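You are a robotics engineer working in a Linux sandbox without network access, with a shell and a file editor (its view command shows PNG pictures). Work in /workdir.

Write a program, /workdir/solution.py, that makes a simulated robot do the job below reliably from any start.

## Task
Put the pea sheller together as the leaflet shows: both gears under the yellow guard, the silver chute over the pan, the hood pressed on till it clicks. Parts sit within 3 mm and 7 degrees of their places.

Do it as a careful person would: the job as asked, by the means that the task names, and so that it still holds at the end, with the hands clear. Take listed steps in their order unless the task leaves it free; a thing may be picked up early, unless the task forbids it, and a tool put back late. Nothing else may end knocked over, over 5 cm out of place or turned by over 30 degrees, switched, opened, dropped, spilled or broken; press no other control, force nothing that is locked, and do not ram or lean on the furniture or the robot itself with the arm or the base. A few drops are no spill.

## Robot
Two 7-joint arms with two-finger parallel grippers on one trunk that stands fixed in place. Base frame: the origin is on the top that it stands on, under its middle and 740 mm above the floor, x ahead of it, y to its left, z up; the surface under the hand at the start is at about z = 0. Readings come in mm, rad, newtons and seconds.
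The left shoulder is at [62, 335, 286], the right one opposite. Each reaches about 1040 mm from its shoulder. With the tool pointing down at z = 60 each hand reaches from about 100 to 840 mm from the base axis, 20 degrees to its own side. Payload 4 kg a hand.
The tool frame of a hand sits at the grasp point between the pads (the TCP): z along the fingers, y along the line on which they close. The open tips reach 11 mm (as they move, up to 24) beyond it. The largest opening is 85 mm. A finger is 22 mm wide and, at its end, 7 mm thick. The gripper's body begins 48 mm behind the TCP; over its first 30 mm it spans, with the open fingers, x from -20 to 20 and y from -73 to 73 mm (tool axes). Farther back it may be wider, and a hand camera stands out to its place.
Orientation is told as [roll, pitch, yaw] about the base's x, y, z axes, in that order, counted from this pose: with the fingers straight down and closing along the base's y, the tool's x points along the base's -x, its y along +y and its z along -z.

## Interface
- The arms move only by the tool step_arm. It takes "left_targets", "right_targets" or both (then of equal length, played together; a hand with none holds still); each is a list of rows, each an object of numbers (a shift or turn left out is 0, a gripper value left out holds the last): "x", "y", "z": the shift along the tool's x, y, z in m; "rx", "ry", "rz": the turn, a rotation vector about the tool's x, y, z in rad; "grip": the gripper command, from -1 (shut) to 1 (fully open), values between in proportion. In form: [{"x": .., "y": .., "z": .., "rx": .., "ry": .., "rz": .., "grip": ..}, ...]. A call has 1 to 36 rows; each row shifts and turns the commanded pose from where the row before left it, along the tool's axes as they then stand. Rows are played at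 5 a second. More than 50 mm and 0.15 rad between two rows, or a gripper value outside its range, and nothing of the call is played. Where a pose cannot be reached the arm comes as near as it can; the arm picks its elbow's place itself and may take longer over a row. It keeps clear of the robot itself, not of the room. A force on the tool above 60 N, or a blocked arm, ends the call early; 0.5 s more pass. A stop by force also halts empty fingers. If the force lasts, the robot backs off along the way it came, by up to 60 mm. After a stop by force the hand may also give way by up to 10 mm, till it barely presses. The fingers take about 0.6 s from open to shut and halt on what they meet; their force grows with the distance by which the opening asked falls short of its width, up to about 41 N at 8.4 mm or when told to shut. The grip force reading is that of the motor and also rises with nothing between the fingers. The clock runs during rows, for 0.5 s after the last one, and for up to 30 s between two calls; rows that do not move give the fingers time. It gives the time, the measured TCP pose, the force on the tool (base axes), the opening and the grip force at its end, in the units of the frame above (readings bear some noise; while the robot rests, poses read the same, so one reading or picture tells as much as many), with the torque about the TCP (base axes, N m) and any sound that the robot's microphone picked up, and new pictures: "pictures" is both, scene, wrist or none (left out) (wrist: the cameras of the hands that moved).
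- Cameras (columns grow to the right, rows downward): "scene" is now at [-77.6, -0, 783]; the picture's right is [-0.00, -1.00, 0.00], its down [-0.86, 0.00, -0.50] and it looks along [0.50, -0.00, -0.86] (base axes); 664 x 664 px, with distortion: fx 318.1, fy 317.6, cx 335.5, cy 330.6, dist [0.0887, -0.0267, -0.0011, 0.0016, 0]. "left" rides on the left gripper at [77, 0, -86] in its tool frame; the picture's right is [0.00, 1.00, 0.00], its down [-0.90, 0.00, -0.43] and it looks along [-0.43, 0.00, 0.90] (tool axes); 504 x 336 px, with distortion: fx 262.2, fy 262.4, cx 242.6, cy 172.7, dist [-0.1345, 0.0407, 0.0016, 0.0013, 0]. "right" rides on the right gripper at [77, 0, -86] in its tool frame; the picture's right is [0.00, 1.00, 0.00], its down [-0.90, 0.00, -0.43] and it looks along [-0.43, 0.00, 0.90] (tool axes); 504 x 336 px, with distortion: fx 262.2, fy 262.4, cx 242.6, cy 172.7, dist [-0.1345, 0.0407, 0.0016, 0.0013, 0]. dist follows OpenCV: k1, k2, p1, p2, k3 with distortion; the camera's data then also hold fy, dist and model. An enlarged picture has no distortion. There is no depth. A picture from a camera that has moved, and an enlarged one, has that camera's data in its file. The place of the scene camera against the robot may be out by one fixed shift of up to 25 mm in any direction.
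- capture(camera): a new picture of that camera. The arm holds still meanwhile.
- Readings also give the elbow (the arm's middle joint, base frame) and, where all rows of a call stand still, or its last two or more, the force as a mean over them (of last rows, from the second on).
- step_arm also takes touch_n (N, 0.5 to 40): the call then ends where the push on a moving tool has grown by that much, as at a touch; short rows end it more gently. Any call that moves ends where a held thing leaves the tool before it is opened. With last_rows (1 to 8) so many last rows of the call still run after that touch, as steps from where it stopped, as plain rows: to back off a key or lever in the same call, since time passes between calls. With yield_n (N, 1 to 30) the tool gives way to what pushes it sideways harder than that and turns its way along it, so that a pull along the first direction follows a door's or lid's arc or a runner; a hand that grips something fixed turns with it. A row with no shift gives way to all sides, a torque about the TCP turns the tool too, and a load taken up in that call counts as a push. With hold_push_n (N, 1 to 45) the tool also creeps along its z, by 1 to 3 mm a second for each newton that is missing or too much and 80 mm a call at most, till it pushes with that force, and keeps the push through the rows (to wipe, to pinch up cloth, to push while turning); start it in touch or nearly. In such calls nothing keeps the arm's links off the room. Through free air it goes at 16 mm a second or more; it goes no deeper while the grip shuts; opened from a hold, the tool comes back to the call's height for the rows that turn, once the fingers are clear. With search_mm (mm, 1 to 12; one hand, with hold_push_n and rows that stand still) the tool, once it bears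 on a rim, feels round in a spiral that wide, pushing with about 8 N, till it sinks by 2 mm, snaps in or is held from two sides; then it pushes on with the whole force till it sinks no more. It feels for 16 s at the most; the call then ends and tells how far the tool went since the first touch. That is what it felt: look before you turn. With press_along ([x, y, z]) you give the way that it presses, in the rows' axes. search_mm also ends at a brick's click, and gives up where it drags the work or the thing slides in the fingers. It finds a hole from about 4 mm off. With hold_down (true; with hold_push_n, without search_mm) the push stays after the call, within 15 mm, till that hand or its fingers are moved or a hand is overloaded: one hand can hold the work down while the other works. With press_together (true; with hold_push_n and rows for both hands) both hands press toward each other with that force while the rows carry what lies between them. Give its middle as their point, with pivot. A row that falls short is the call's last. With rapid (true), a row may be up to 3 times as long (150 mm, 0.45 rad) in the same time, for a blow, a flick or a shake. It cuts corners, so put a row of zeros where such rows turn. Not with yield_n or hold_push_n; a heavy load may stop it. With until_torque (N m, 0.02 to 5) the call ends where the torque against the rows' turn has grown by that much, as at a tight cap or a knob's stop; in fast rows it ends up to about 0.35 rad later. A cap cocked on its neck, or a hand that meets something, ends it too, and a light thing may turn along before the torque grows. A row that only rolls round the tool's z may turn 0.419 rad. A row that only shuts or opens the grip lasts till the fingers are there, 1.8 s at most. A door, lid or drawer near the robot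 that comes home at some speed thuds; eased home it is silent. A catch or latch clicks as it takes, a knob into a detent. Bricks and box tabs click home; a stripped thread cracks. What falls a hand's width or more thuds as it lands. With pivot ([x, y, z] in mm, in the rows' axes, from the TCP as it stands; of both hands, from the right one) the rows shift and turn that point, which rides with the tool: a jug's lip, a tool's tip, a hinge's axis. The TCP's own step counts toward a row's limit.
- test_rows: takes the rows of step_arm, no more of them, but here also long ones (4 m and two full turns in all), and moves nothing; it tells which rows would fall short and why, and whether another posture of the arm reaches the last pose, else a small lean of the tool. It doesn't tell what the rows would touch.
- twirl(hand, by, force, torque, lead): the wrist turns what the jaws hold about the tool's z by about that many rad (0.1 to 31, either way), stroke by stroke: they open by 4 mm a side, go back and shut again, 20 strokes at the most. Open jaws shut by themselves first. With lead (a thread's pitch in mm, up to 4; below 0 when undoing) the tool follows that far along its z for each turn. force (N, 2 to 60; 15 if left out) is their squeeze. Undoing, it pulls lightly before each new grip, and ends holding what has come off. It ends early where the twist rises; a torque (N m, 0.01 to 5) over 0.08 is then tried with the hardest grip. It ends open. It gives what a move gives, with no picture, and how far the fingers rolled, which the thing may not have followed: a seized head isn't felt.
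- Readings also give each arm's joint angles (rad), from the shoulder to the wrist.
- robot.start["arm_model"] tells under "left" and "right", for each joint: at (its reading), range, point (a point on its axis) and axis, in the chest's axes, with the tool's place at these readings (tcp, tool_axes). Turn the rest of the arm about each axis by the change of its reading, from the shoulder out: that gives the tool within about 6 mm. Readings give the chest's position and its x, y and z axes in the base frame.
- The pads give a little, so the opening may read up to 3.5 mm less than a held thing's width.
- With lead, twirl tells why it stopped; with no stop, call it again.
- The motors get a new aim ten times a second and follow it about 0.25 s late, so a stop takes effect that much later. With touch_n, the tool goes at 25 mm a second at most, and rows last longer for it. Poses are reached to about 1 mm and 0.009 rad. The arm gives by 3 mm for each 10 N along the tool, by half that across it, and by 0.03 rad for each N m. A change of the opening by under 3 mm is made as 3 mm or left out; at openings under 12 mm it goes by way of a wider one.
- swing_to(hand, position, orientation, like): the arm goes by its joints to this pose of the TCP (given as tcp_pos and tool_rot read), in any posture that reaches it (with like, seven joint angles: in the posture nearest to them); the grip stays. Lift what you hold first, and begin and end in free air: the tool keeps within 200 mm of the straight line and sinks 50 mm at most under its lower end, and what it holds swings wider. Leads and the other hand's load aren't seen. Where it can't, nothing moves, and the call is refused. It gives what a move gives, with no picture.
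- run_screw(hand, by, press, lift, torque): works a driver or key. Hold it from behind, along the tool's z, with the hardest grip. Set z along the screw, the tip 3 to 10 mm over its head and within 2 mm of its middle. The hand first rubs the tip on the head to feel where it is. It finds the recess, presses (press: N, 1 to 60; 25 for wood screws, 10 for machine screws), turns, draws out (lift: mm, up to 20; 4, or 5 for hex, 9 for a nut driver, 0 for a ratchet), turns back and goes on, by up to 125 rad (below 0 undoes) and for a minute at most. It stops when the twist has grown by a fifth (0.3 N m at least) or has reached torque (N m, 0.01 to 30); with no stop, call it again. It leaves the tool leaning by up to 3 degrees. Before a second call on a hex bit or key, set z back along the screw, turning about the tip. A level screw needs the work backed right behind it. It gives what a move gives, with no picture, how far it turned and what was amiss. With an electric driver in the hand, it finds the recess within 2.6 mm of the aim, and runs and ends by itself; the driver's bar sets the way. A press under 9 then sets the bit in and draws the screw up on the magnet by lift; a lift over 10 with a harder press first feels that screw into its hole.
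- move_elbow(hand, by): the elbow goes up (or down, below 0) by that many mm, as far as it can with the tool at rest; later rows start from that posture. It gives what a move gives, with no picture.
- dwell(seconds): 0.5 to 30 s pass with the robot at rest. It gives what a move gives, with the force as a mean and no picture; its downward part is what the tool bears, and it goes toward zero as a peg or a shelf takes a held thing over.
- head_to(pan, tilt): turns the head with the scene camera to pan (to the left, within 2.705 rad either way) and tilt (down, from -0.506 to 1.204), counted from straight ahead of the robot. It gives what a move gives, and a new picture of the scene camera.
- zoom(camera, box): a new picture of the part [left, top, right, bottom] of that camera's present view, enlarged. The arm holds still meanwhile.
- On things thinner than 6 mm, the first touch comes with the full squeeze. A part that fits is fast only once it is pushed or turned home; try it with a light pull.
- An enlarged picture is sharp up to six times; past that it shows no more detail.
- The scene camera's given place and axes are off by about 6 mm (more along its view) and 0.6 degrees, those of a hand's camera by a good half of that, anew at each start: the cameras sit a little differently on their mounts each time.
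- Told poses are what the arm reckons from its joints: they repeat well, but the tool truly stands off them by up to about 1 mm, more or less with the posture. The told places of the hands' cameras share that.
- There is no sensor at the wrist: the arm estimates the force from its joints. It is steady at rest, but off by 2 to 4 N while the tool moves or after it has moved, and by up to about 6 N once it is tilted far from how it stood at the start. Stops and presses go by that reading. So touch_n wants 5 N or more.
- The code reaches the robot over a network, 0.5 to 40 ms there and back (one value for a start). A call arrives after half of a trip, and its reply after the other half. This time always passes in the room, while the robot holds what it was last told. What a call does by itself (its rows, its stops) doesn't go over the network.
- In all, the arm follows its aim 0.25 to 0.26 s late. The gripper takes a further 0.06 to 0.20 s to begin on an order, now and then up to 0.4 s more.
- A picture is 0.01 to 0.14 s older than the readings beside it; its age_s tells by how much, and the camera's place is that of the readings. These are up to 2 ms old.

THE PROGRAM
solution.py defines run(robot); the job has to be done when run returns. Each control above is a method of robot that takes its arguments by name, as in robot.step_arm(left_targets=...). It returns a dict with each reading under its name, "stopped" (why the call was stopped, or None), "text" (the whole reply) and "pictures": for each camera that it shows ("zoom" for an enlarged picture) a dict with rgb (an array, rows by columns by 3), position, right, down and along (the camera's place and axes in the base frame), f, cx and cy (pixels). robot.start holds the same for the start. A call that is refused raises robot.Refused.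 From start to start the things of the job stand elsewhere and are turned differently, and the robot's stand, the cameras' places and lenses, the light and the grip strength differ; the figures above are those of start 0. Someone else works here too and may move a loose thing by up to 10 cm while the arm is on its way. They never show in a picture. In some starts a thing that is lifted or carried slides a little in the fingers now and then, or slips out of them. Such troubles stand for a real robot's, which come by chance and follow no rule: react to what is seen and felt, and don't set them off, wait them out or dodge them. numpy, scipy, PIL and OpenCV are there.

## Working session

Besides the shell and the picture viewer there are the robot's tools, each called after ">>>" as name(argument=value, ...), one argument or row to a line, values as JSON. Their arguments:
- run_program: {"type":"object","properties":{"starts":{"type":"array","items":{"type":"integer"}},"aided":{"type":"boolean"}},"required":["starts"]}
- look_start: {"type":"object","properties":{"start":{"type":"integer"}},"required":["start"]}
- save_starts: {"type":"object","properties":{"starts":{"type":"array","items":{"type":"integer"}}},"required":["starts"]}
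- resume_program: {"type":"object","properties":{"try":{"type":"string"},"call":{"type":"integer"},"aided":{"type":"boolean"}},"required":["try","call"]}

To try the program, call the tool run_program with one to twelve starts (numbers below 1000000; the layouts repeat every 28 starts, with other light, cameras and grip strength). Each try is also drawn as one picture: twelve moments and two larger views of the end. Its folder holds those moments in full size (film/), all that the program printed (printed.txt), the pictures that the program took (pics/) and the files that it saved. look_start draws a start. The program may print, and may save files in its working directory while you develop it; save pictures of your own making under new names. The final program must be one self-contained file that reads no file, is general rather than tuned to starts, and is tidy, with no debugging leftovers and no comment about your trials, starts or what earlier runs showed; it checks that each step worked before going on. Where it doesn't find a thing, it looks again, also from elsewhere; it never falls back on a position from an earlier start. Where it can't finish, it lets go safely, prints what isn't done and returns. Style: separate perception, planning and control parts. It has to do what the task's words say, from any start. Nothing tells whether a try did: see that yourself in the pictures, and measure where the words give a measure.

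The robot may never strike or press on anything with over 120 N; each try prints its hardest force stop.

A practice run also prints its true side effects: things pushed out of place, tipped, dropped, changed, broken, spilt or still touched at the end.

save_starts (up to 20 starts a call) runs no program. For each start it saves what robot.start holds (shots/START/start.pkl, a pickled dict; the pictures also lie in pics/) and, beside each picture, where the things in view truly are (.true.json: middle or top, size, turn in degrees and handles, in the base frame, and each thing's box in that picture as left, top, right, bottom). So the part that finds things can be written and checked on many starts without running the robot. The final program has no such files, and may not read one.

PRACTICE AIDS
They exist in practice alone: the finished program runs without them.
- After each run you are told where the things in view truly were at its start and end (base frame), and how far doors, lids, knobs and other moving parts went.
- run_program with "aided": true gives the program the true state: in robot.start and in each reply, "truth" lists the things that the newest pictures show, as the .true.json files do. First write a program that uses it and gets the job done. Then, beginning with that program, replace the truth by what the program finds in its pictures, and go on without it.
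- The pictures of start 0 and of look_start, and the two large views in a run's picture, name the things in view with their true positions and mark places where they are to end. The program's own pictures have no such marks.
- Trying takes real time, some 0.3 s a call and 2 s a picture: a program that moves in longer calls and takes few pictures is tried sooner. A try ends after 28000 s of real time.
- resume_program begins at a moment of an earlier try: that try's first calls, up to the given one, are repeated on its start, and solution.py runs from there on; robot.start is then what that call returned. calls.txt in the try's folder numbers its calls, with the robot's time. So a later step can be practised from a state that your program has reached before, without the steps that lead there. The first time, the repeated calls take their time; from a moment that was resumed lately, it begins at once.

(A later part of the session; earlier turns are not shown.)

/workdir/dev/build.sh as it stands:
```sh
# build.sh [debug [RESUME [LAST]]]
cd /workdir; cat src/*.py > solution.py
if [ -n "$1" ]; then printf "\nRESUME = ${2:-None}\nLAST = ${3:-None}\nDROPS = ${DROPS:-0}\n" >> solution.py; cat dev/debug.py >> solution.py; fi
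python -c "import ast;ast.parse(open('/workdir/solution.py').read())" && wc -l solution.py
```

>>> run_program(
  starts=[212,213,214,215,216,217,218,219,220,221,222,223],
)

```text
start 212: the program ran to its end; ended at 588 s after 364 calls; force stops 0; side effects: none; picture: runs/024_start212/film.png
truly, at the start (base frame, mm): pea pan middle [674.0, -106.0, 17.0], turned 4.0 degrees; bronze bearing middle [260.0, -68.0, 7.0], turned 83.0 degrees; bronze bearing middle [454.0, -250.0, 7.0], turned 176.0 degrees; nylon bearing middle [365.0, 86.0, 13.0], turned -94.0 degrees; nylon bearing middle [116.0, 1.0, 13.0], turned 178.0 degrees; pressure block middle [588.0, 127.0, 10.0], turned 133.0 degrees; pressure block middle [174.0, 144.0, 10.0], turned -100.0 degrees; crank roller middle [865.0, -183.0, 11.0], turned -10.0 degrees; plain roller middle [899.0, 8.0, 13.0], turned -48.0 degrees; feed chute middle [106.0, -150.0, 23.0], turned 43.0 degrees; hull chute middle [279.0, -244.0, 18.0], turned 172.0 degrees; gear guard middle [255.0, 9.0, 38.0], turned 170.0 degrees; roller hood middle [686.0, 94.0, 16.0], turned -166.0 degrees
truly, at the end (base frame, mm): pea pan middle [491.0, -97.0, 35.0], turned 0.0 degrees; bronze bearing middle [536.0, -30.0, 93.0], turned 0.0 degrees; bronze bearing middle [444.0, -30.0, 93.0], turned 180.0 degrees; nylon bearing middle [444.0, -30.0, 113.0], turned 180.0 degrees; pressure block middle [536.0, -30.0, 137.0], turned -180.0 degrees; crank roller middle [507.0, -30.0, 74.0], turned 0.0 degrees; plain roller middle [482.0, -30.0, 126.0], turned 0.0 degrees; feed chute middle [490.0, -85.0, 107.0], turned 0.0 degrees; hull chute middle [491.0, 25.0, 102.0], turned 0.0 degrees; gear guard middle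 [419.0, -30.0, 110.0], turned 0.0 degrees; roller hood middle [490.0, -30.0, 154.0], turned -180.0 degrees

start 213: the program ran to its end; ended at 494 s after 305 calls; force stops 0; side effects: none; picture: runs/024_start213/film.png
truly, at the start (base frame, mm): pea pan middle [845.0, 114.0, 17.0], turned -168.0 degrees; bronze bearing middle [463.0, 123.0, 7.0], turned -66.0 degrees; bronze bearing middle [348.0, -336.0, 7.0], turned 148.0 degrees; nylon bearing middle [351.0, -228.0, 13.0], turned 95.0 degrees; nylon bearing middle [183.0, 45.0, 13.0], turned 118.0 degrees; pressure block middle [567.0, -242.0, 10.0], turned -84.0 degrees; pressure block middle [449.0, -245.0, 10.0], turned -43.0 degrees; crank roller middle [867.0, -151.0, 11.0], turned -27.0 degrees; plain roller middle [691.0, -171.0, 13.0], turned 76.0 degrees; feed chute middle [56.0, -137.0, 23.0], turned 37.0 degrees; hull chute middle [221.0, -44.0, 18.0], turned 5.0 degrees; gear guard middle [398.0, 122.0, 38.0], turned -167.0 degrees; roller hood middle [691.0, 97.0, 16.0], turned 46.0 degrees
truly, at the end (base frame, mm): pea pan middle [490.0, -98.0, 35.0], turned 180.0 degrees; bronze bearing middle [444.0, -30.0, 93.0], turned 0.0 degrees; bronze bearing middle [536.0, -30.0, 93.0], turned -180.0 degrees; nylon bearing middle [444.0, -30.0, 113.0], turned 180.0 degrees; pressure block middle [536.0, -29.0, 137.0], turned 0.0 degrees; pressure block middle [444.0, -30.0, 137.0], turned 0.0 degrees; crank roller middle [506.0, -30.0, 74.0], turned 0.0 degrees; plain roller middle [482.0, -30.0, 126.0], turned 0.0 degrees; feed chute middle [491.0, -85.0, 107.0], turned 0.0 degrees; hull chute middle [491.0, 25.0, 102.0], turned 0.0 degrees; gear guard middle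 [419.0, -30.0, 110.0], turned 0.0 degrees; roller hood middle [490.0, -30.0, 154.0], turned 0.0 degrees

start 214: the program ran to its end; ended at 555 s after 349 calls; force stops 0; side effects: none; picture: runs/024_start214/film.png
truly, at the start (base frame, mm): pea pan middle [511.0, 106.0, 17.0], turned 60.0 degrees; bronze bearing middle [263.0, 34.0, 7.0], turned -41.0 degrees; bronze bearing middle [390.0, 240.0, 7.0], turned 140.0 degrees; nylon bearing middle [421.0, 133.0, 13.0], turned -145.0 degrees; nylon bearing middle [349.0, -55.0, 13.0], turned -157.0 degrees; pressure block middle [153.0, 83.0, 10.0], turned 140.0 degrees; pressure block middle [372.0, 83.0, 10.0], turned -159.0 degrees; crank roller middle [751.0, -152.0, 11.0], turned -34.0 degrees; plain roller middle [919.0, -24.0, 13.0], turned -158.0 degrees; feed chute middle [230.0, -312.0, 23.0], turned 73.0 degrees; hull chute middle [189.0, -55.0, 18.0], turned -11.0 degrees; gear guard middle [239.0, 150.0, 38.0], turned 120.0 degrees; roller hood middle [778.0, 90.0, 16.0], turned -90.0 degrees
truly, at the end (base frame, mm): pea pan middle [490.0, -97.0, 35.0], turned 0.0 degrees; bronze bearing middle [536.0, -30.0, 93.0], turned 0.0 degrees; bronze bearing middle [444.0, -30.0, 93.0], turned -180.0 degrees; nylon bearing middle [444.0, -30.0, 113.0], turned 180.0 degrees; nylon bearing middle [536.0, -30.0, 113.0], turned 180.0 degrees; pressure block middle [444.0, -30.0, 137.0], turned -180.0 degrees; crank roller middle [507.0, -30.0, 74.0], turned 0.0 degrees; plain roller middle [481.0, -30.0, 126.0], turned 0.0 degrees; feed chute middle [491.0, -85.0, 107.0], turned 0.0 degrees; hull chute middle [489.0, 25.0, 102.0], turned 0.0 degrees; gear guard middle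 [418.0, -30.0, 110.0], turned 0.0 degrees; roller hood middle [490.0, -30.0, 154.0], turned 0.0 degrees

start 215: the program ran to its end; ended at 557 s after 345 calls; force stops 0; side effects: none; picture: runs/024_start215/film.png
truly, at the start (base frame, mm): pea pan middle [639.0, -235.0, 17.0], turned -88.0 degrees; bronze bearing middle [271.0, -180.0, 7.0], turned 177.0 degrees; bronze bearing middle [325.0, -192.0, 7.0], turned 23.0 degrees; nylon bearing middle [301.0, 44.0, 13.0], turned 83.0 degrees; nylon bearing middle [154.0, -203.0, 13.0], turned 0.0 degrees; pressure block middle [130.0, -289.0, 10.0], turned 39.0 degrees; pressure block middle [483.0, 109.0, 10.0], turned -109.0 degrees; crank roller middle [851.0, -145.0, 11.0], turned 9.0 degrees; plain roller middle [824.0, 37.0, 13.0], turned -162.0 degrees; feed chute middle [99.0, 80.0, 23.0], turned 83.0 degrees; hull chute middle [275.0, -41.0, 18.0], turned -87.0 degrees; gear guard middle [175.0, 37.0, 38.0], turned 167.0 degrees; roller hood middle [656.0, 99.0, 16.0], turned 2.0 degrees
truly, at the end (base frame, mm): pea pan middle [490.0, -99.0, 35.0], turned 0.0 degrees; bronze bearing middle [536.0, -30.0, 93.0], turned -180.0 degrees; bronze bearing middle [444.0, -30.0, 93.0], turned 0.0 degrees; nylon bearing middle [444.0, -30.0, 113.0], turned 0.0 degrees; pressure block middle [444.0, -29.0, 137.0], turned -180.0 degrees; crank roller middle [508.0, -30.0, 74.0], turned 0.0 degrees; plain roller middle [482.0, -29.0, 126.0], turned 0.0 degrees; feed chute middle [491.0, -85.0, 107.0], turned 0.0 degrees; hull chute middle [491.0, 25.0, 102.0], turned 0.0 degrees; gear guard middle [419.0, -29.0, 110.0], turned 0.0 degrees; roller hood middle [490.0, -30.0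, 154.0], turned 0.0 degrees

start 216: the program ran to its end; ended at 551 s after 332 calls; force stops 0; side effects: none; picture: runs/024_start216/film.png
truly, at the start (base frame, mm): pea pan middle [457.0, -77.0, 17.0], turned -113.0 degrees; bronze bearing middle [27.0, 206.0, 7.0], turned 60.0 degrees; bronze bearing middle [254.0, 109.0, 7.0], turned 123.0 degrees; nylon bearing middle [106.0, -209.0, 13.0], turned -35.0 degrees; nylon bearing middle [135.0, 164.0, 13.0], turned -47.0 degrees; pressure block middle [276.0, 334.0, 10.0], turned 101.0 degrees; pressure block middle [109.0, 35.0, 10.0], turned -83.0 degrees; crank roller middle [178.0, -404.0, 11.0], turned -94.0 degrees; plain roller middle [71.0, -118.0, 13.0], turned 38.0 degrees; feed chute middle [299.0, 218.0, 23.0], turned -22.0 degrees; hull chute middle [453.0, 60.0, 18.0], turned -129.0 degrees; gear guard middle [489.0, 196.0, 38.0], turned -39.0 degrees; roller hood middle [386.0, -349.0, 16.0], turned 125.0 degrees; leaflet middle [568.0, -384.0, 133.0], turned -87.0 degrees; roller rest middle [290.0, -340.0, 14.0], turned -90.0 degrees
truly, at the end (base frame, mm): pea pan middle [202.0, -90.0, 35.0], turned -90.0 degrees; bronze bearing middle [270.0, -136.0, 93.0], turned 90.0 degrees; nylon bearing middle [270.0, -136.0, 113.0], turned -90.0 degrees; nylon bearing middle [270.0, -44.0, 113.0], turned -90.0 degrees; pressure block middle [270.0, -136.0, 137.0], turned 89.0 degrees; crank roller middle [270.0, -107.0, 74.0], turned -90.0 degrees; plain roller middle [269.0, -82.0, 126.0], turned -90.0 degrees; feed chute middle [215.0, -90.0, 107.0], turned -90.0 degrees; hull chute middle [325.0, -90.0, 102.0], turned -90.0 degrees; gear guard middle [270.0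, -19.0, 110.0], turned -90.0 degrees; roller hood middle [270.0, -90.0, 154.0], turned 90.0 degrees

start 217: the program ran to its end; ended at 603 s after 346 calls; force stops 0; side effects: none; picture: runs/024_start217/film.png
truly, at the start (base frame, mm): pea pan middle [794.0, 137.0, 17.0], turned 92.0 degrees; bronze bearing middle [315.0, -99.0, 7.0], turned -116.0 degrees; bronze bearing middle [554.0, -262.0, 7.0], turned 69.0 degrees; nylon bearing middle [495.0, -239.0, 13.0], turned -46.0 degrees; nylon bearing middle [453.0, 82.0, 13.0], turned 177.0 degrees; pressure block middle [436.0, 187.0, 10.0], turned 166.0 degrees; pressure block middle [77.0, -53.0, 10.0], turned 158.0 degrees; crank roller middle [765.0, -188.0, 11.0], turned 8.0 degrees; plain roller middle [579.0, 76.0, 13.0], turned 151.0 degrees; feed chute middle [171.0, -171.0, 23.0], turned 125.0 degrees; hull chute middle [338.0, -202.0, 18.0], turned 167.0 degrees; gear guard middle [291.0, 15.0, 38.0], turned 78.0 degrees; roller hood middle [973.0, 58.0, 16.0], turned -56.0 degrees
truly, at the end (base frame, mm): pea pan middle [490.0, -97.0, 35.0], turned 0.0 degrees; bronze bearing middle [444.0, -30.0, 93.0], turned 180.0 degrees; bronze bearing middle [536.0, -30.0, 93.0], turned 0.0 degrees; nylon bearing middle [444.0, -30.0, 113.0], turned 0.0 degrees; nylon bearing middle [536.0, -30.0, 113.0], turned -180.0 degrees; pressure block middle [444.0, -30.0, 137.0], turned -180.0 degrees; crank roller middle [507.0, -30.0, 74.0], turned 0.0 degrees; plain roller middle [482.0, -30.0, 126.0], turned 0.0 degrees; feed chute middle [489.0, -85.0, 107.0], turned 0.0 degrees; hull chute middle [491.0, 25.0, 102.0], turned 0.0 degrees; gear guard middle [419.0, -30.0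, 110.0], turned 0.0 degrees; roller hood middle [490.0, -30.0, 154.0], turned 0.0 degrees

start 218: the program ran to its end; ended at 462 s after 293 calls; force stops 0; side effects: none; picture: runs/024_start218/film.png
truly, at the start (base frame, mm): pea pan middle [429.0, -244.0, 17.0], turned 15.0 degrees; bronze bearing middle [310.0, 48.0, 7.0], turned 53.0 degrees; bronze bearing middle [296.0, 246.0, 7.0], turned 150.0 degrees; nylon bearing middle [310.0, -23.0, 13.0], turned 154.0 degrees; nylon bearing middle [254.0, 80.0, 13.0], turned -31.0 degrees; pressure block middle [453.0, 128.0, 10.0], turned -170.0 degrees; pressure block middle [368.0, 158.0, 10.0], turned -13.0 degrees; crank roller middle [758.0, -133.0, 11.0], turned -1.0 degrees; plain roller middle [605.0, -221.0, 13.0], turned 82.0 degrees; feed chute middle [188.0, -86.0, 23.0], turned 26.0 degrees; hull chute middle [249.0, -273.0, 18.0], turned -152.0 degrees; gear guard middle [92.0, -55.0, 38.0], turned 176.0 degrees; roller hood middle [867.0, 94.0, 16.0], turned -152.0 degrees
truly, at the end (base frame, mm): pea pan middle [490.0, -98.0, 35.0], turned 0.0 degrees; bronze bearing middle [444.0, -30.0, 93.0], turned 0.0 degrees; bronze bearing middle [536.0, -30.0, 93.0], turned -180.0 degrees; nylon bearing middle [536.0, -30.0, 113.0], turned -180.0 degrees; nylon bearing middle [444.0, -29.0, 113.0], turned 0.0 degrees; pressure block middle [536.0, -30.0, 137.0], turned -180.0 degrees; pressure block middle [444.0, -30.0, 137.0], turned 0.0 degrees; crank roller middle [508.0, -30.0, 74.0], turned 0.0 degrees; plain roller middle [482.0, -30.0, 126.0], turned 0.0 degrees; feed chute middle [490.0, -85.0, 107.0], turned 0.0 degrees; hull chute middle [491.0, 25.0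, 102.0], turned 0.0 degrees; gear guard middle [419.0, -30.0, 110.0], turned 0.0 degrees; roller hood middle [490.0, -30.0, 154.0], turned -180.0 degrees

start 219: the program ran to its end; ended at 527 s after 310 calls; force stops 0; side effects: none; picture: runs/024_start219/film.png
truly, at the start (base frame, mm): pea pan middle [629.0, -206.0, 17.0], turned -86.0 degrees; bronze bearing middle [276.0, -50.0, 7.0], turned -144.0 degrees; bronze bearing middle [260.0, 80.0, 7.0], turned -143.0 degrees; nylon bearing middle [174.0, -91.0, 13.0], turned 78.0 degrees; nylon bearing middle [445.0, 216.0, 13.0], turned 151.0 degrees; pressure block middle [411.0, -216.0, 10.0], turned 139.0 degrees; pressure block middle [368.0, 195.0, 10.0], turned 47.0 degrees; crank roller middle [840.0, -151.0, 11.0], turned -3.0 degrees; plain roller middle [498.0, 138.0, 13.0], turned -161.0 degrees; feed chute middle [314.0, -251.0, 23.0], turned -148.0 degrees; hull chute middle [119.0, 10.0, 18.0], turned -72.0 degrees; gear guard middle [129.0, -247.0, 38.0], turned -87.0 degrees; roller hood middle [847.0, 87.0, 16.0], turned -165.0 degrees
truly, at the end (base frame, mm): pea pan middle [490.0, -98.0, 35.0], turned 0.0 degrees; bronze bearing middle [444.0, -30.0, 93.0], turned 180.0 degrees; bronze bearing middle [536.0, -30.0, 93.0], turned -180.0 degrees; nylon bearing middle [444.0, -30.0, 113.0], turned -180.0 degrees; pressure block middle [444.0, -30.0, 137.0], turned -179.0 degrees; pressure block middle [536.0, -29.0, 137.0], turned 0.0 degrees; crank roller middle [506.0, -30.0, 74.0], turned 0.0 degrees; plain roller middle [482.0, -30.0, 126.0], turned 0.0 degrees; feed chute middle [491.0, -85.0, 107.0], turned 0.0 degrees; hull chute middle [491.0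, 25.0, 102.0], turned 0.0 degrees; gear guard middle [418.0, -30.0, 110.0], turned 0.0 degrees; roller hood middle [490.0, -30.0, 154.0], turned -180.0 degrees

start 220: the program ran to its end; ended at 545 s after 332 calls; force stops 0; side effects: none; picture: runs/024_start220/film.png
truly, at the start (base frame, mm): pea pan middle [895.0, -20.0, 17.0], turned 174.0 degrees; bronze bearing middle [565.0, -219.0, 7.0], turned -113.0 degrees; bronze bearing middle [236.0, -141.0, 7.0], turned 131.0 degrees; nylon bearing middle [165.0, -229.0, 13.0], turned -83.0 degrees; nylon bearing middle [293.0, -7.0, 13.0], turned -159.0 degrees; pressure block middle [441.0, 162.0, 10.0], turned 163.0 degrees; pressure block middle [532.0, 103.0, 10.0], turned 46.0 degrees; crank roller middle [871.0, -134.0, 11.0], turned 5.0 degrees; plain roller middle [919.0, 97.0, 13.0], turned 37.0 degrees; feed chute middle [269.0, 81.0, 23.0], turned -8.0 degrees; hull chute middle [379.0, -343.0, 18.0], turned -166.0 degrees; gear guard middle [137.0, 50.0, 38.0], turned -166.0 degrees; roller hood middle [667.0, 89.0, 16.0], turned 149.0 degrees
truly, at the end (base frame, mm): pea pan middle [491.0, -98.0, 35.0], turned 180.0 degrees; bronze bearing middle [444.0, -29.0, 93.0], turned -180.0 degrees; bronze bearing middle [536.0, -30.0, 93.0], turned -180.0 degrees; nylon bearing middle [536.0, -30.0, 113.0], turned 0.0 degrees; nylon bearing middle [444.0, -30.0, 113.0], turned 180.0 degrees; pressure block middle [444.0, -30.0, 137.0], turned 180.0 degrees; pressure block middle [536.0, -30.0, 137.0], turned 0.0 degrees; crank roller middle [508.0, -30.0, 74.0], turned 0.0 degrees; plain roller middle [482.0, -31.0, 126.0], turned 0.0 degrees; feed chute middle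 [489.0, -85.0, 107.0], turned 0.0 degrees; hull chute middle [490.0, 25.0, 102.0], turned 0.0 degrees; gear guard middle [419.0, -30.0, 110.0], turned 0.0 degrees; roller hood middle [490.0, -30.0, 154.0], turned -180.0 degrees

start 221: the program ran to its end; ended at 499 s after 304 calls; force stops 0; side effects: none; picture: runs/024_start221/film.png
truly, at the start (base frame, mm): pea pan middle [557.0, 88.0, 17.0], turned 0.0 degrees; bronze bearing middle [356.0, 92.0, 7.0], turned -65.0 degrees; bronze bearing middle [354.0, 211.0, 7.0], turned 60.0 degrees; nylon bearing middle [401.0, -238.0, 13.0], turned -75.0 degrees; nylon bearing middle [233.0, 124.0, 13.0], turned 45.0 degrees; pressure block middle [467.0, -230.0, 10.0], turned -111.0 degrees; pressure block middle [219.0, -151.0, 10.0], turned 117.0 degrees; crank roller middle [767.0, -179.0, 11.0], turned 18.0 degrees; plain roller middle [546.0, -119.0, 17.0], turned 128.0 degrees; feed chute middle [54.0, -131.0, 23.0], turned -101.0 degrees; hull chute middle [187.0, -36.0, 18.0], turned -16.0 degrees; gear guard middle [325.0, -179.0, 38.0], turned 53.0 degrees; roller hood middle [830.0, -23.0, 16.0], turned 146.0 degrees; roller rest middle [590.0, -22.0, 14.0], turned 18.0 degrees; leaflet middle [708.0, 314.0, 133.0], turned 0.0 degrees
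truly, at the end (base frame, mm): pea pan middle [391.0, -97.0, 35.0], turned 0.0 degrees; bronze bearing middle [436.0, -30.0, 93.0], turned 0.0 degrees; bronze bearing middle [344.0, -30.0, 93.0], turned 0.0 degrees; nylon bearing middle [344.0, -30.0, 113.0], turned 0.0 degrees; pressure block middle [344.0, -30.0, 137.0], turned 180.0 degrees; crank roller middle [407.0, -30.0, 74.0], turned 0.0 degrees; plain roller middle [381.0, -30.0, 126.0], turned 0.0 degrees; feed chute middle [390.0, -85.0, 107.0], turned 0.0 degrees; hull chute middle [389.0, 25.0, 102.0], turned 0.0 degrees; gear guard middle [319.0, -30.0, 110.0], turned 0.0 degrees; roller hood middle [390.0, -30.0, 154.0], turned -180.0 degrees

start 222: the program ran to its end; ended at 620 s after 347 calls; force stops 0; side effects: none; picture: runs/024_start222/film.png
truly, at the start (base frame, mm): pea pan middle [354.0, -206.0, 17.0], turned 0.0 degrees; bronze bearing middle [536.0, -199.0, 7.0], turned -134.0 degrees; bronze bearing middle [319.0, 8.0, 7.0], turned 75.0 degrees; nylon bearing middle [337.0, 206.0, 13.0], turned 43.0 degrees; nylon bearing middle [282.0, 69.0, 13.0], turned 81.0 degrees; pressure block middle [190.0, -43.0, 10.0], turned -17.0 degrees; pressure block middle [540.0, 78.0, 10.0], turned 91.0 degrees; crank roller middle [859.0, -128.0, 11.0], turned -7.0 degrees; plain roller middle [778.0, 113.0, 13.0], turned -103.0 degrees; feed chute middle [168.0, 203.0, 23.0], turned -63.0 degrees; hull chute middle [206.0, -296.0, 18.0], turned 125.0 degrees; gear guard middle [274.0, -110.0, 38.0], turned -159.0 degrees; roller hood middle [660.0, -170.0, 16.0], turned 74.0 degrees
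truly, at the end (base frame, mm): pea pan middle [490.0, -97.0, 35.0], turned 0.0 degrees; bronze bearing middle [444.0, -30.0, 93.0], turned 180.0 degrees; bronze bearing middle [536.0, -30.0, 93.0], turned 0.0 degrees; nylon bearing middle [444.0, -30.0, 113.0], turned 0.0 degrees; nylon bearing middle [536.0, -30.0, 113.0], turned 0.0 degrees; pressure block middle [536.0, -30.0, 137.0], turned -179.0 degrees; crank roller middle [506.0, -30.0, 74.0], turned 0.0 degrees; plain roller middle [483.0, -30.0, 126.0], turned 0.0 degrees; feed chute middle [490.0, -85.0, 107.0], turned 0.0 degrees; hull chute middle [489.0, 25.0, 110.0], turned 1.0 degrees; gear guard middle [419.0, -30.0, 110.0], turned 0.0 degrees; roller hood middle [490.0, -30.0, 154.0], turned 0.0 degrees

start 223: the program ran to its end; ended at 495 s after 311 calls; force stops 0; side effects: none; picture: runs/024_start223/film.png
truly, at the start (base frame, mm): pea pan middle [374.0, 153.0, 17.0], turned 55.0 degrees; bronze bearing middle [464.0, -287.0, 7.0], turned -58.0 degrees; bronze bearing middle [181.0, -131.0, 7.0], turned 109.0 degrees; nylon bearing middle [541.0, -206.0, 13.0], turned 93.0 degrees; nylon bearing middle [475.0, -226.0, 13.0], turned -98.0 degrees; pressure block middle [502.0, 120.0, 10.0], turned 135.0 degrees; pressure block middle [321.0, -1.0, 10.0], turned 55.0 degrees; crank roller middle [859.0, -209.0, 11.0], turned 3.0 degrees; plain roller middle [702.0, -179.0, 13.0], turned 100.0 degrees; feed chute middle [252.0, 226.0, 23.0], turned -174.0 degrees; hull chute middle [223.0, 98.0, 18.0], turned -95.0 degrees; gear guard middle [473.0, 63.0, 38.0], turned 106.0 degrees; roller hood middle [793.0, 97.0, 16.0], turned 22.0 degrees
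truly, at the end (base frame, mm): pea pan middle [490.0, -99.0, 35.0], turned 0.0 degrees; bronze bearing middle [444.0, -30.0, 93.0], turned 0.0 degrees; bronze bearing middle [536.0, -30.0, 93.0], turned 180.0 degrees; nylon bearing middle [536.0, -30.0, 113.0], turned -180.0 degrees; nylon bearing middle [444.0, -30.0, 113.0], turned 180.0 degrees; pressure block middle [536.0, -30.0, 137.0], turned 180.0 degrees; pressure block middle [444.0, -30.0, 137.0], turned 0.0 degrees; plain roller middle [482.0, -30.0, 126.0], turned 0.0 degrees; feed chute middle [490.0, -85.0, 107.0], turned 0.0 degrees; hull chute middle [491.0, 25.0, 102.0], turned 0.0 degrees; gear guard middle [418.0, -30.0, 110.0], turned 0.0 degrees; roller hood middle [490.0, -30.0, 154.0], turned 0.0 degrees
```

```bash
cd /workdir; sh dev/build.sh
python dev/sum.py 024 short | sed -E 's/\[home [^]]*\]@[0-9]+ ?//g' | cut -c1-500; grep -n "==== 9" -A42 runs/024_start222/log.txt | cut -c1-200
```

```text
2759 solution.py
212: [fingers did not close on bronze bearing.]@87 cra:r22* nyl:l0*p1 pla:l45* probe@349 DONE cpu 90 sim588.5
213: pea:l33p2 cra:r33* probe@290 DONE cpu 80 sim493.9
214: pla:r44* probe@244 [gear guard slipped]@280 gea:l22* hoo:l22s0.4 DONE cpu 92 sim554.6
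215: cra:r22* pla:r33* pre:l22*p1 way_out@245 DONE cpu 80 sim556.6
216: cra:r33*p2 probe@258x2 DONE cpu 99 sim550.7
217: lookx4 probe@276 hoo:l55*s0.4 probe@331 DONE way_out@344 cpu 123 sim602.7
218: hoo:l33s0.2 DONE cpu 69 sim462.4
219: cra:r22* DONE cpu 83 sim527.3
220: pea:r44p2 cra:r22* pla:l44*s0.4 probe@281 DONE cpu 81 sim544.6
221: probe@229 DONE cpu 76 sim499.3
222: probe@96x2 cra:r22* pla:r44* probe@270x2 DONE cpu 97 sim619.6
223: cra:r22* DONE cpu 80 sim495.2
241: 436.9 #255 fit ==== 9 hull chute
242- 444.3 #258    travel left True to [ 207.37 -296.82  117.23] off [-0.18 -0.07 -0.13] 0.1 w 78.8
243- 444.3 #259    locate_afresh hull chute 0.91 shown 1.00 at [ 206.6  -295.61   17.75]  moved 1.4 turned 0
244- 444.3 #260 pick left hull chute final=True pinch 0 lean 0 skew 0.0 open 78
245- 445.4 #261    travel left True to [ 206.62 -295.59  102.23] off [-0.23  0.   -1.43] 0.1 w 78.8
246- 448.9 #262    feel True off [ 0.17  0.   -1.03] F [ 1.1 -1.3  2.7]
247- 451.3 #264    travel left True to [ 206.69 -295.39   51.2 ] off [0.4 0.1 0. ] 0.2 w 56.0
248- 451.3 #264    pick width 56.0/56 q [ 1.55  1.07  0.52  1.02 -0.5   1.17 -1.69]
249- 457.2 #266    travel left True to [489.96  24.6  188.4 ] off [ 0.64 -0.88  0.3 ] 0.2 w 56.0
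250- 457.2 #267    locate_held hull chute 0.88 shown 0.93 at [490.6   24.57 180.66]  slid [-1.    0.02 -1.45] [-0.   -0.53 -0.16]
251- 457.2 #267    refine frame 0.61 [ 0.32 -0.11  0.04] [-0.04 -0.   -0.04]
252- 459.7 #268    travel left True to [489.98  23.84 176.96] off [ 0.46 -0.08 -0.06] 0.2 w 56.0
253- 463.7 #269    STOP stopped in row 17 (left hand): the force on the tool changed by as much as was asked; the commanded pose now lies on the row's line, as far along as the tool got [('left_force'
254- 463.7 #269    EXTRA {'stopped in row 17 (left hand)': "the force on the tool changed by as much as was asked; the commanded pose now lies on the row's line, as far along as the tool got"}
255- 463.7 #269    feel False off [ 0.46 -0.18 15.24] F [1.7 0.  1.6]
256- 481.6 #270    EXTRA {'the left tool went since the first touch': [-1.6, -1.2, -3.8]}
257- 481.6 #270    probe at [488.94  22.66 107.9 ]
258- 481.6 #270 release 
259- 484.8 #272    travel left False to [488.94  22.66 203.9 ] off [-9.2  0.2 -5.6] 1.2 w 64.8
260- 484.8 #273    locate_seated hull chute 0.50 shown 0.78 at [489.57  24.53 104.27]  off [-0.39 -0.09  0.35]
261- 484.8 #273 fit ==== 10 feed chute
262- 484.8 #274    test: right hand would fall short: row 3, 4, 5, 6, 7, 8, 9, 10 (row 3: the arm would meet the other arm; short by 50.0 mm and 0.087 rad; no clear posture re
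263- 488.6 #276    travel left True to [409.19  89.64 521.78] off [-1.46  1.12  0.32] 0.2 w 64.8
264- 488.6 #276 settle left [ 0.53  0.1  -0.08  1.1   0.01  1.65  1.57]
265- 490.6 #277    settle [ 0.11  0.1   0.02  1.1  -0.    1.66  1.57]
266- 496.6 #279    travel right True to [167.91 202.3  126.23] off [-0.56  0.48  0.87] 0.3 w 78.8
267- 496.6 #280    locate_afresh feed chute 0.80 shown 1.00 at [167.8  203.05  22.8 ]  moved 0.8 turned 0
268- 496.6 #281 pick right feed chute final=True pinch 0 lean 0 skew 0.0 open 78
269- 498.1 #282    travel right True to [167.93 203.12 111.23] off [-0.59 -0.03  0.47] 0.2 w 78.8
270- 501.9 #283    feel True off [-0.09  0.37  0.37] F [ 0.4 -0.2  2.3]
271- 504.3 #285    travel right True to [167.85 203.48  61.6 ] off [-0.4  0.3  0.1] 0.2 w 56.0
272- 504.3 #285    pick width 56.0/56 q [ 1.22  0.83 -0.27  1.46  0.26  0.88 -1.1 ]
273- 508.9 #287    travel right True to [490.19 -83.21 197.28] off [-0.34  0.2  -0.08] 0.4 w 56.0
274- 508.9 #288    locate_held feed chute 0.83 shown 0.87 at [489.35 -82.15 183.4 ]  slid [-0.67 -0.51  0.31] [-0.1  -4.29 -0.08]
275- 508.9 #288    refine frame 0.42 [-0.11  0.17  0.28] [ 0.02  0.02 -0.  ]
276- 511.9 #290    travel right True to [490.76 -85.28 197.54] off [-0.44 -0.48  0.56] 0.3 w 56.0
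277- 511.9 #291    locate_held feed chute 0.84 shown 0.87 at [490.05 -83.69 184.36]  slid [0.07 0.22 0.05] [ 0.01 -0.25 -0.07]
278- 511.9 #291    refine frame 0.43 [ 0.12 -0.    0.19] [ 0.01 -0.   -0.02]
279- 515.5 #292    travel right True to [490.53 -85.52 187.57] off [-0.41 -0.42 -0.57] 0.2 w 56.0
280- 519.8 #293    feel True off [ 0.39 -0.32  1.93] F [-0.9 -2.   8. ]
281- 519.8 #293 release 
282- 523.1 #295    travel right True to [490.93 -85.84 219.5 ] off [-0.3 -0.4 -1.2] 0.0 w 64.8
283- 523.1 #296    locate_seated feed chute 0.80 shown 0.88 at [490.4  -84.25 108.15]  off [ 0.19 -0.89 -0.69]
```

View /workdir/runs/024_start223/film.png

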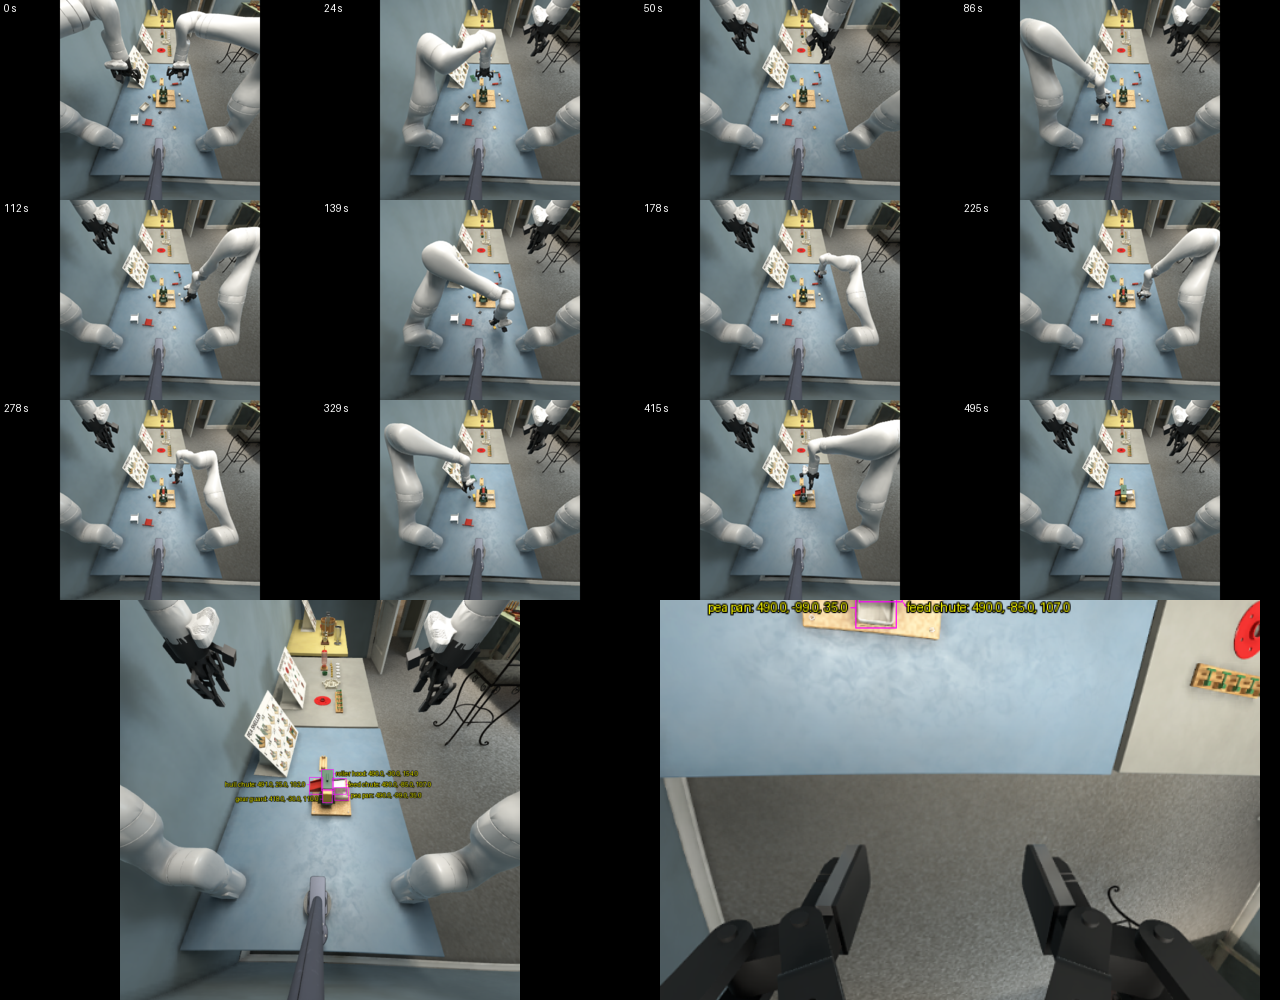

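```bash
cd /workdir && wc -l src/*.py solution.py && sed -n '/#262/,/#280/p' runs/024_start222/log.txt | cut -c1-260 | head -80
```

```text
    17 src/00_head.py
   255 src/10_geometry.py
   286 src/20_kit.py
   692 src/30_perception.py
   686 src/40_planning.py
   223 src/50_control.py
   600 src/60_job.py
  2759 solution.py
  5518 total
 448.9 #262    feel True off [ 0.17  0.   -1.03] F [ 1.1 -1.3  2.7]
 451.3 #264    travel left True to [ 206.69 -295.39   51.2 ] off [0.4 0.1 0. ] 0.2 w 56.0
 451.3 #264    pick width 56.0/56 q [ 1.55  1.07  0.52  1.02 -0.5   1.17 -1.69]
 457.2 #266    travel left True to [489.96  24.6  188.4 ] off [ 0.64 -0.88  0.3 ] 0.2 w 56.0
 457.2 #267    locate_held hull chute 0.88 shown 0.93 at [490.6   24.57 180.66]  slid [-1.    0.02 -1.45] [-0.   -0.53 -0.16]
 457.2 #267    refine frame 0.61 [ 0.32 -0.11  0.04] [-0.04 -0.   -0.04]
 459.7 #268    travel left True to [489.98  23.84 176.96] off [ 0.46 -0.08 -0.06] 0.2 w 56.0
 463.7 #269    STOP stopped in row 17 (left hand): the force on the tool changed by as much as was asked; the commanded pose now lies on the row's line, as far along as the tool got [('left_force', [1.7, 0.0, 1.6])]
 463.7 #269    EXTRA {'stopped in row 17 (left hand)': "the force on the tool changed by as much as was asked; the commanded pose now lies on the row's line, as far along as the tool got"}
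 463.7 #269    feel False off [ 0.46 -0.18 15.24] F [1.7 0.  1.6]
 481.6 #270    EXTRA {'the left tool went since the first touch': [-1.6, -1.2, -3.8]}
 481.6 #270    probe at [488.94  22.66 107.9 ]
 481.6 #270 release 
 484.8 #272    travel left False to [488.94  22.66 203.9 ] off [-9.2  0.2 -5.6] 1.2 w 64.8
 484.8 #273    locate_seated hull chute 0.50 shown 0.78 at [489.57  24.53 104.27]  off [-0.39 -0.09  0.35]
 484.8 #273 fit ==== 10 feed chute
 484.8 #274    test: right hand would fall short: row 3, 4, 5, 6, 7, 8, 9, 10 (row 3: the arm would meet the other arm; short by 50.0 mm and 0.087 rad; no clear posture re
 488.6 #276    travel left True to [409.19  89.64 521.78] off [-1.46  1.12  0.32] 0.2 w 64.8
 488.6 #276 settle left [ 0.53  0.1  -0.08  1.1   0.01  1.65  1.57]
 490.6 #277    settle [ 0.11  0.1   0.02  1.1  -0.    1.66  1.57]
 496.6 #279    travel right True to [167.91 202.3  126.23] off [-0.56  0.48  0.87] 0.3 w 78.8
 496.6 #280    locate_afresh feed chute 0.80 shown 1.00 at [167.8  203.05  22.8 ]  moved 0.8 turned 0
```

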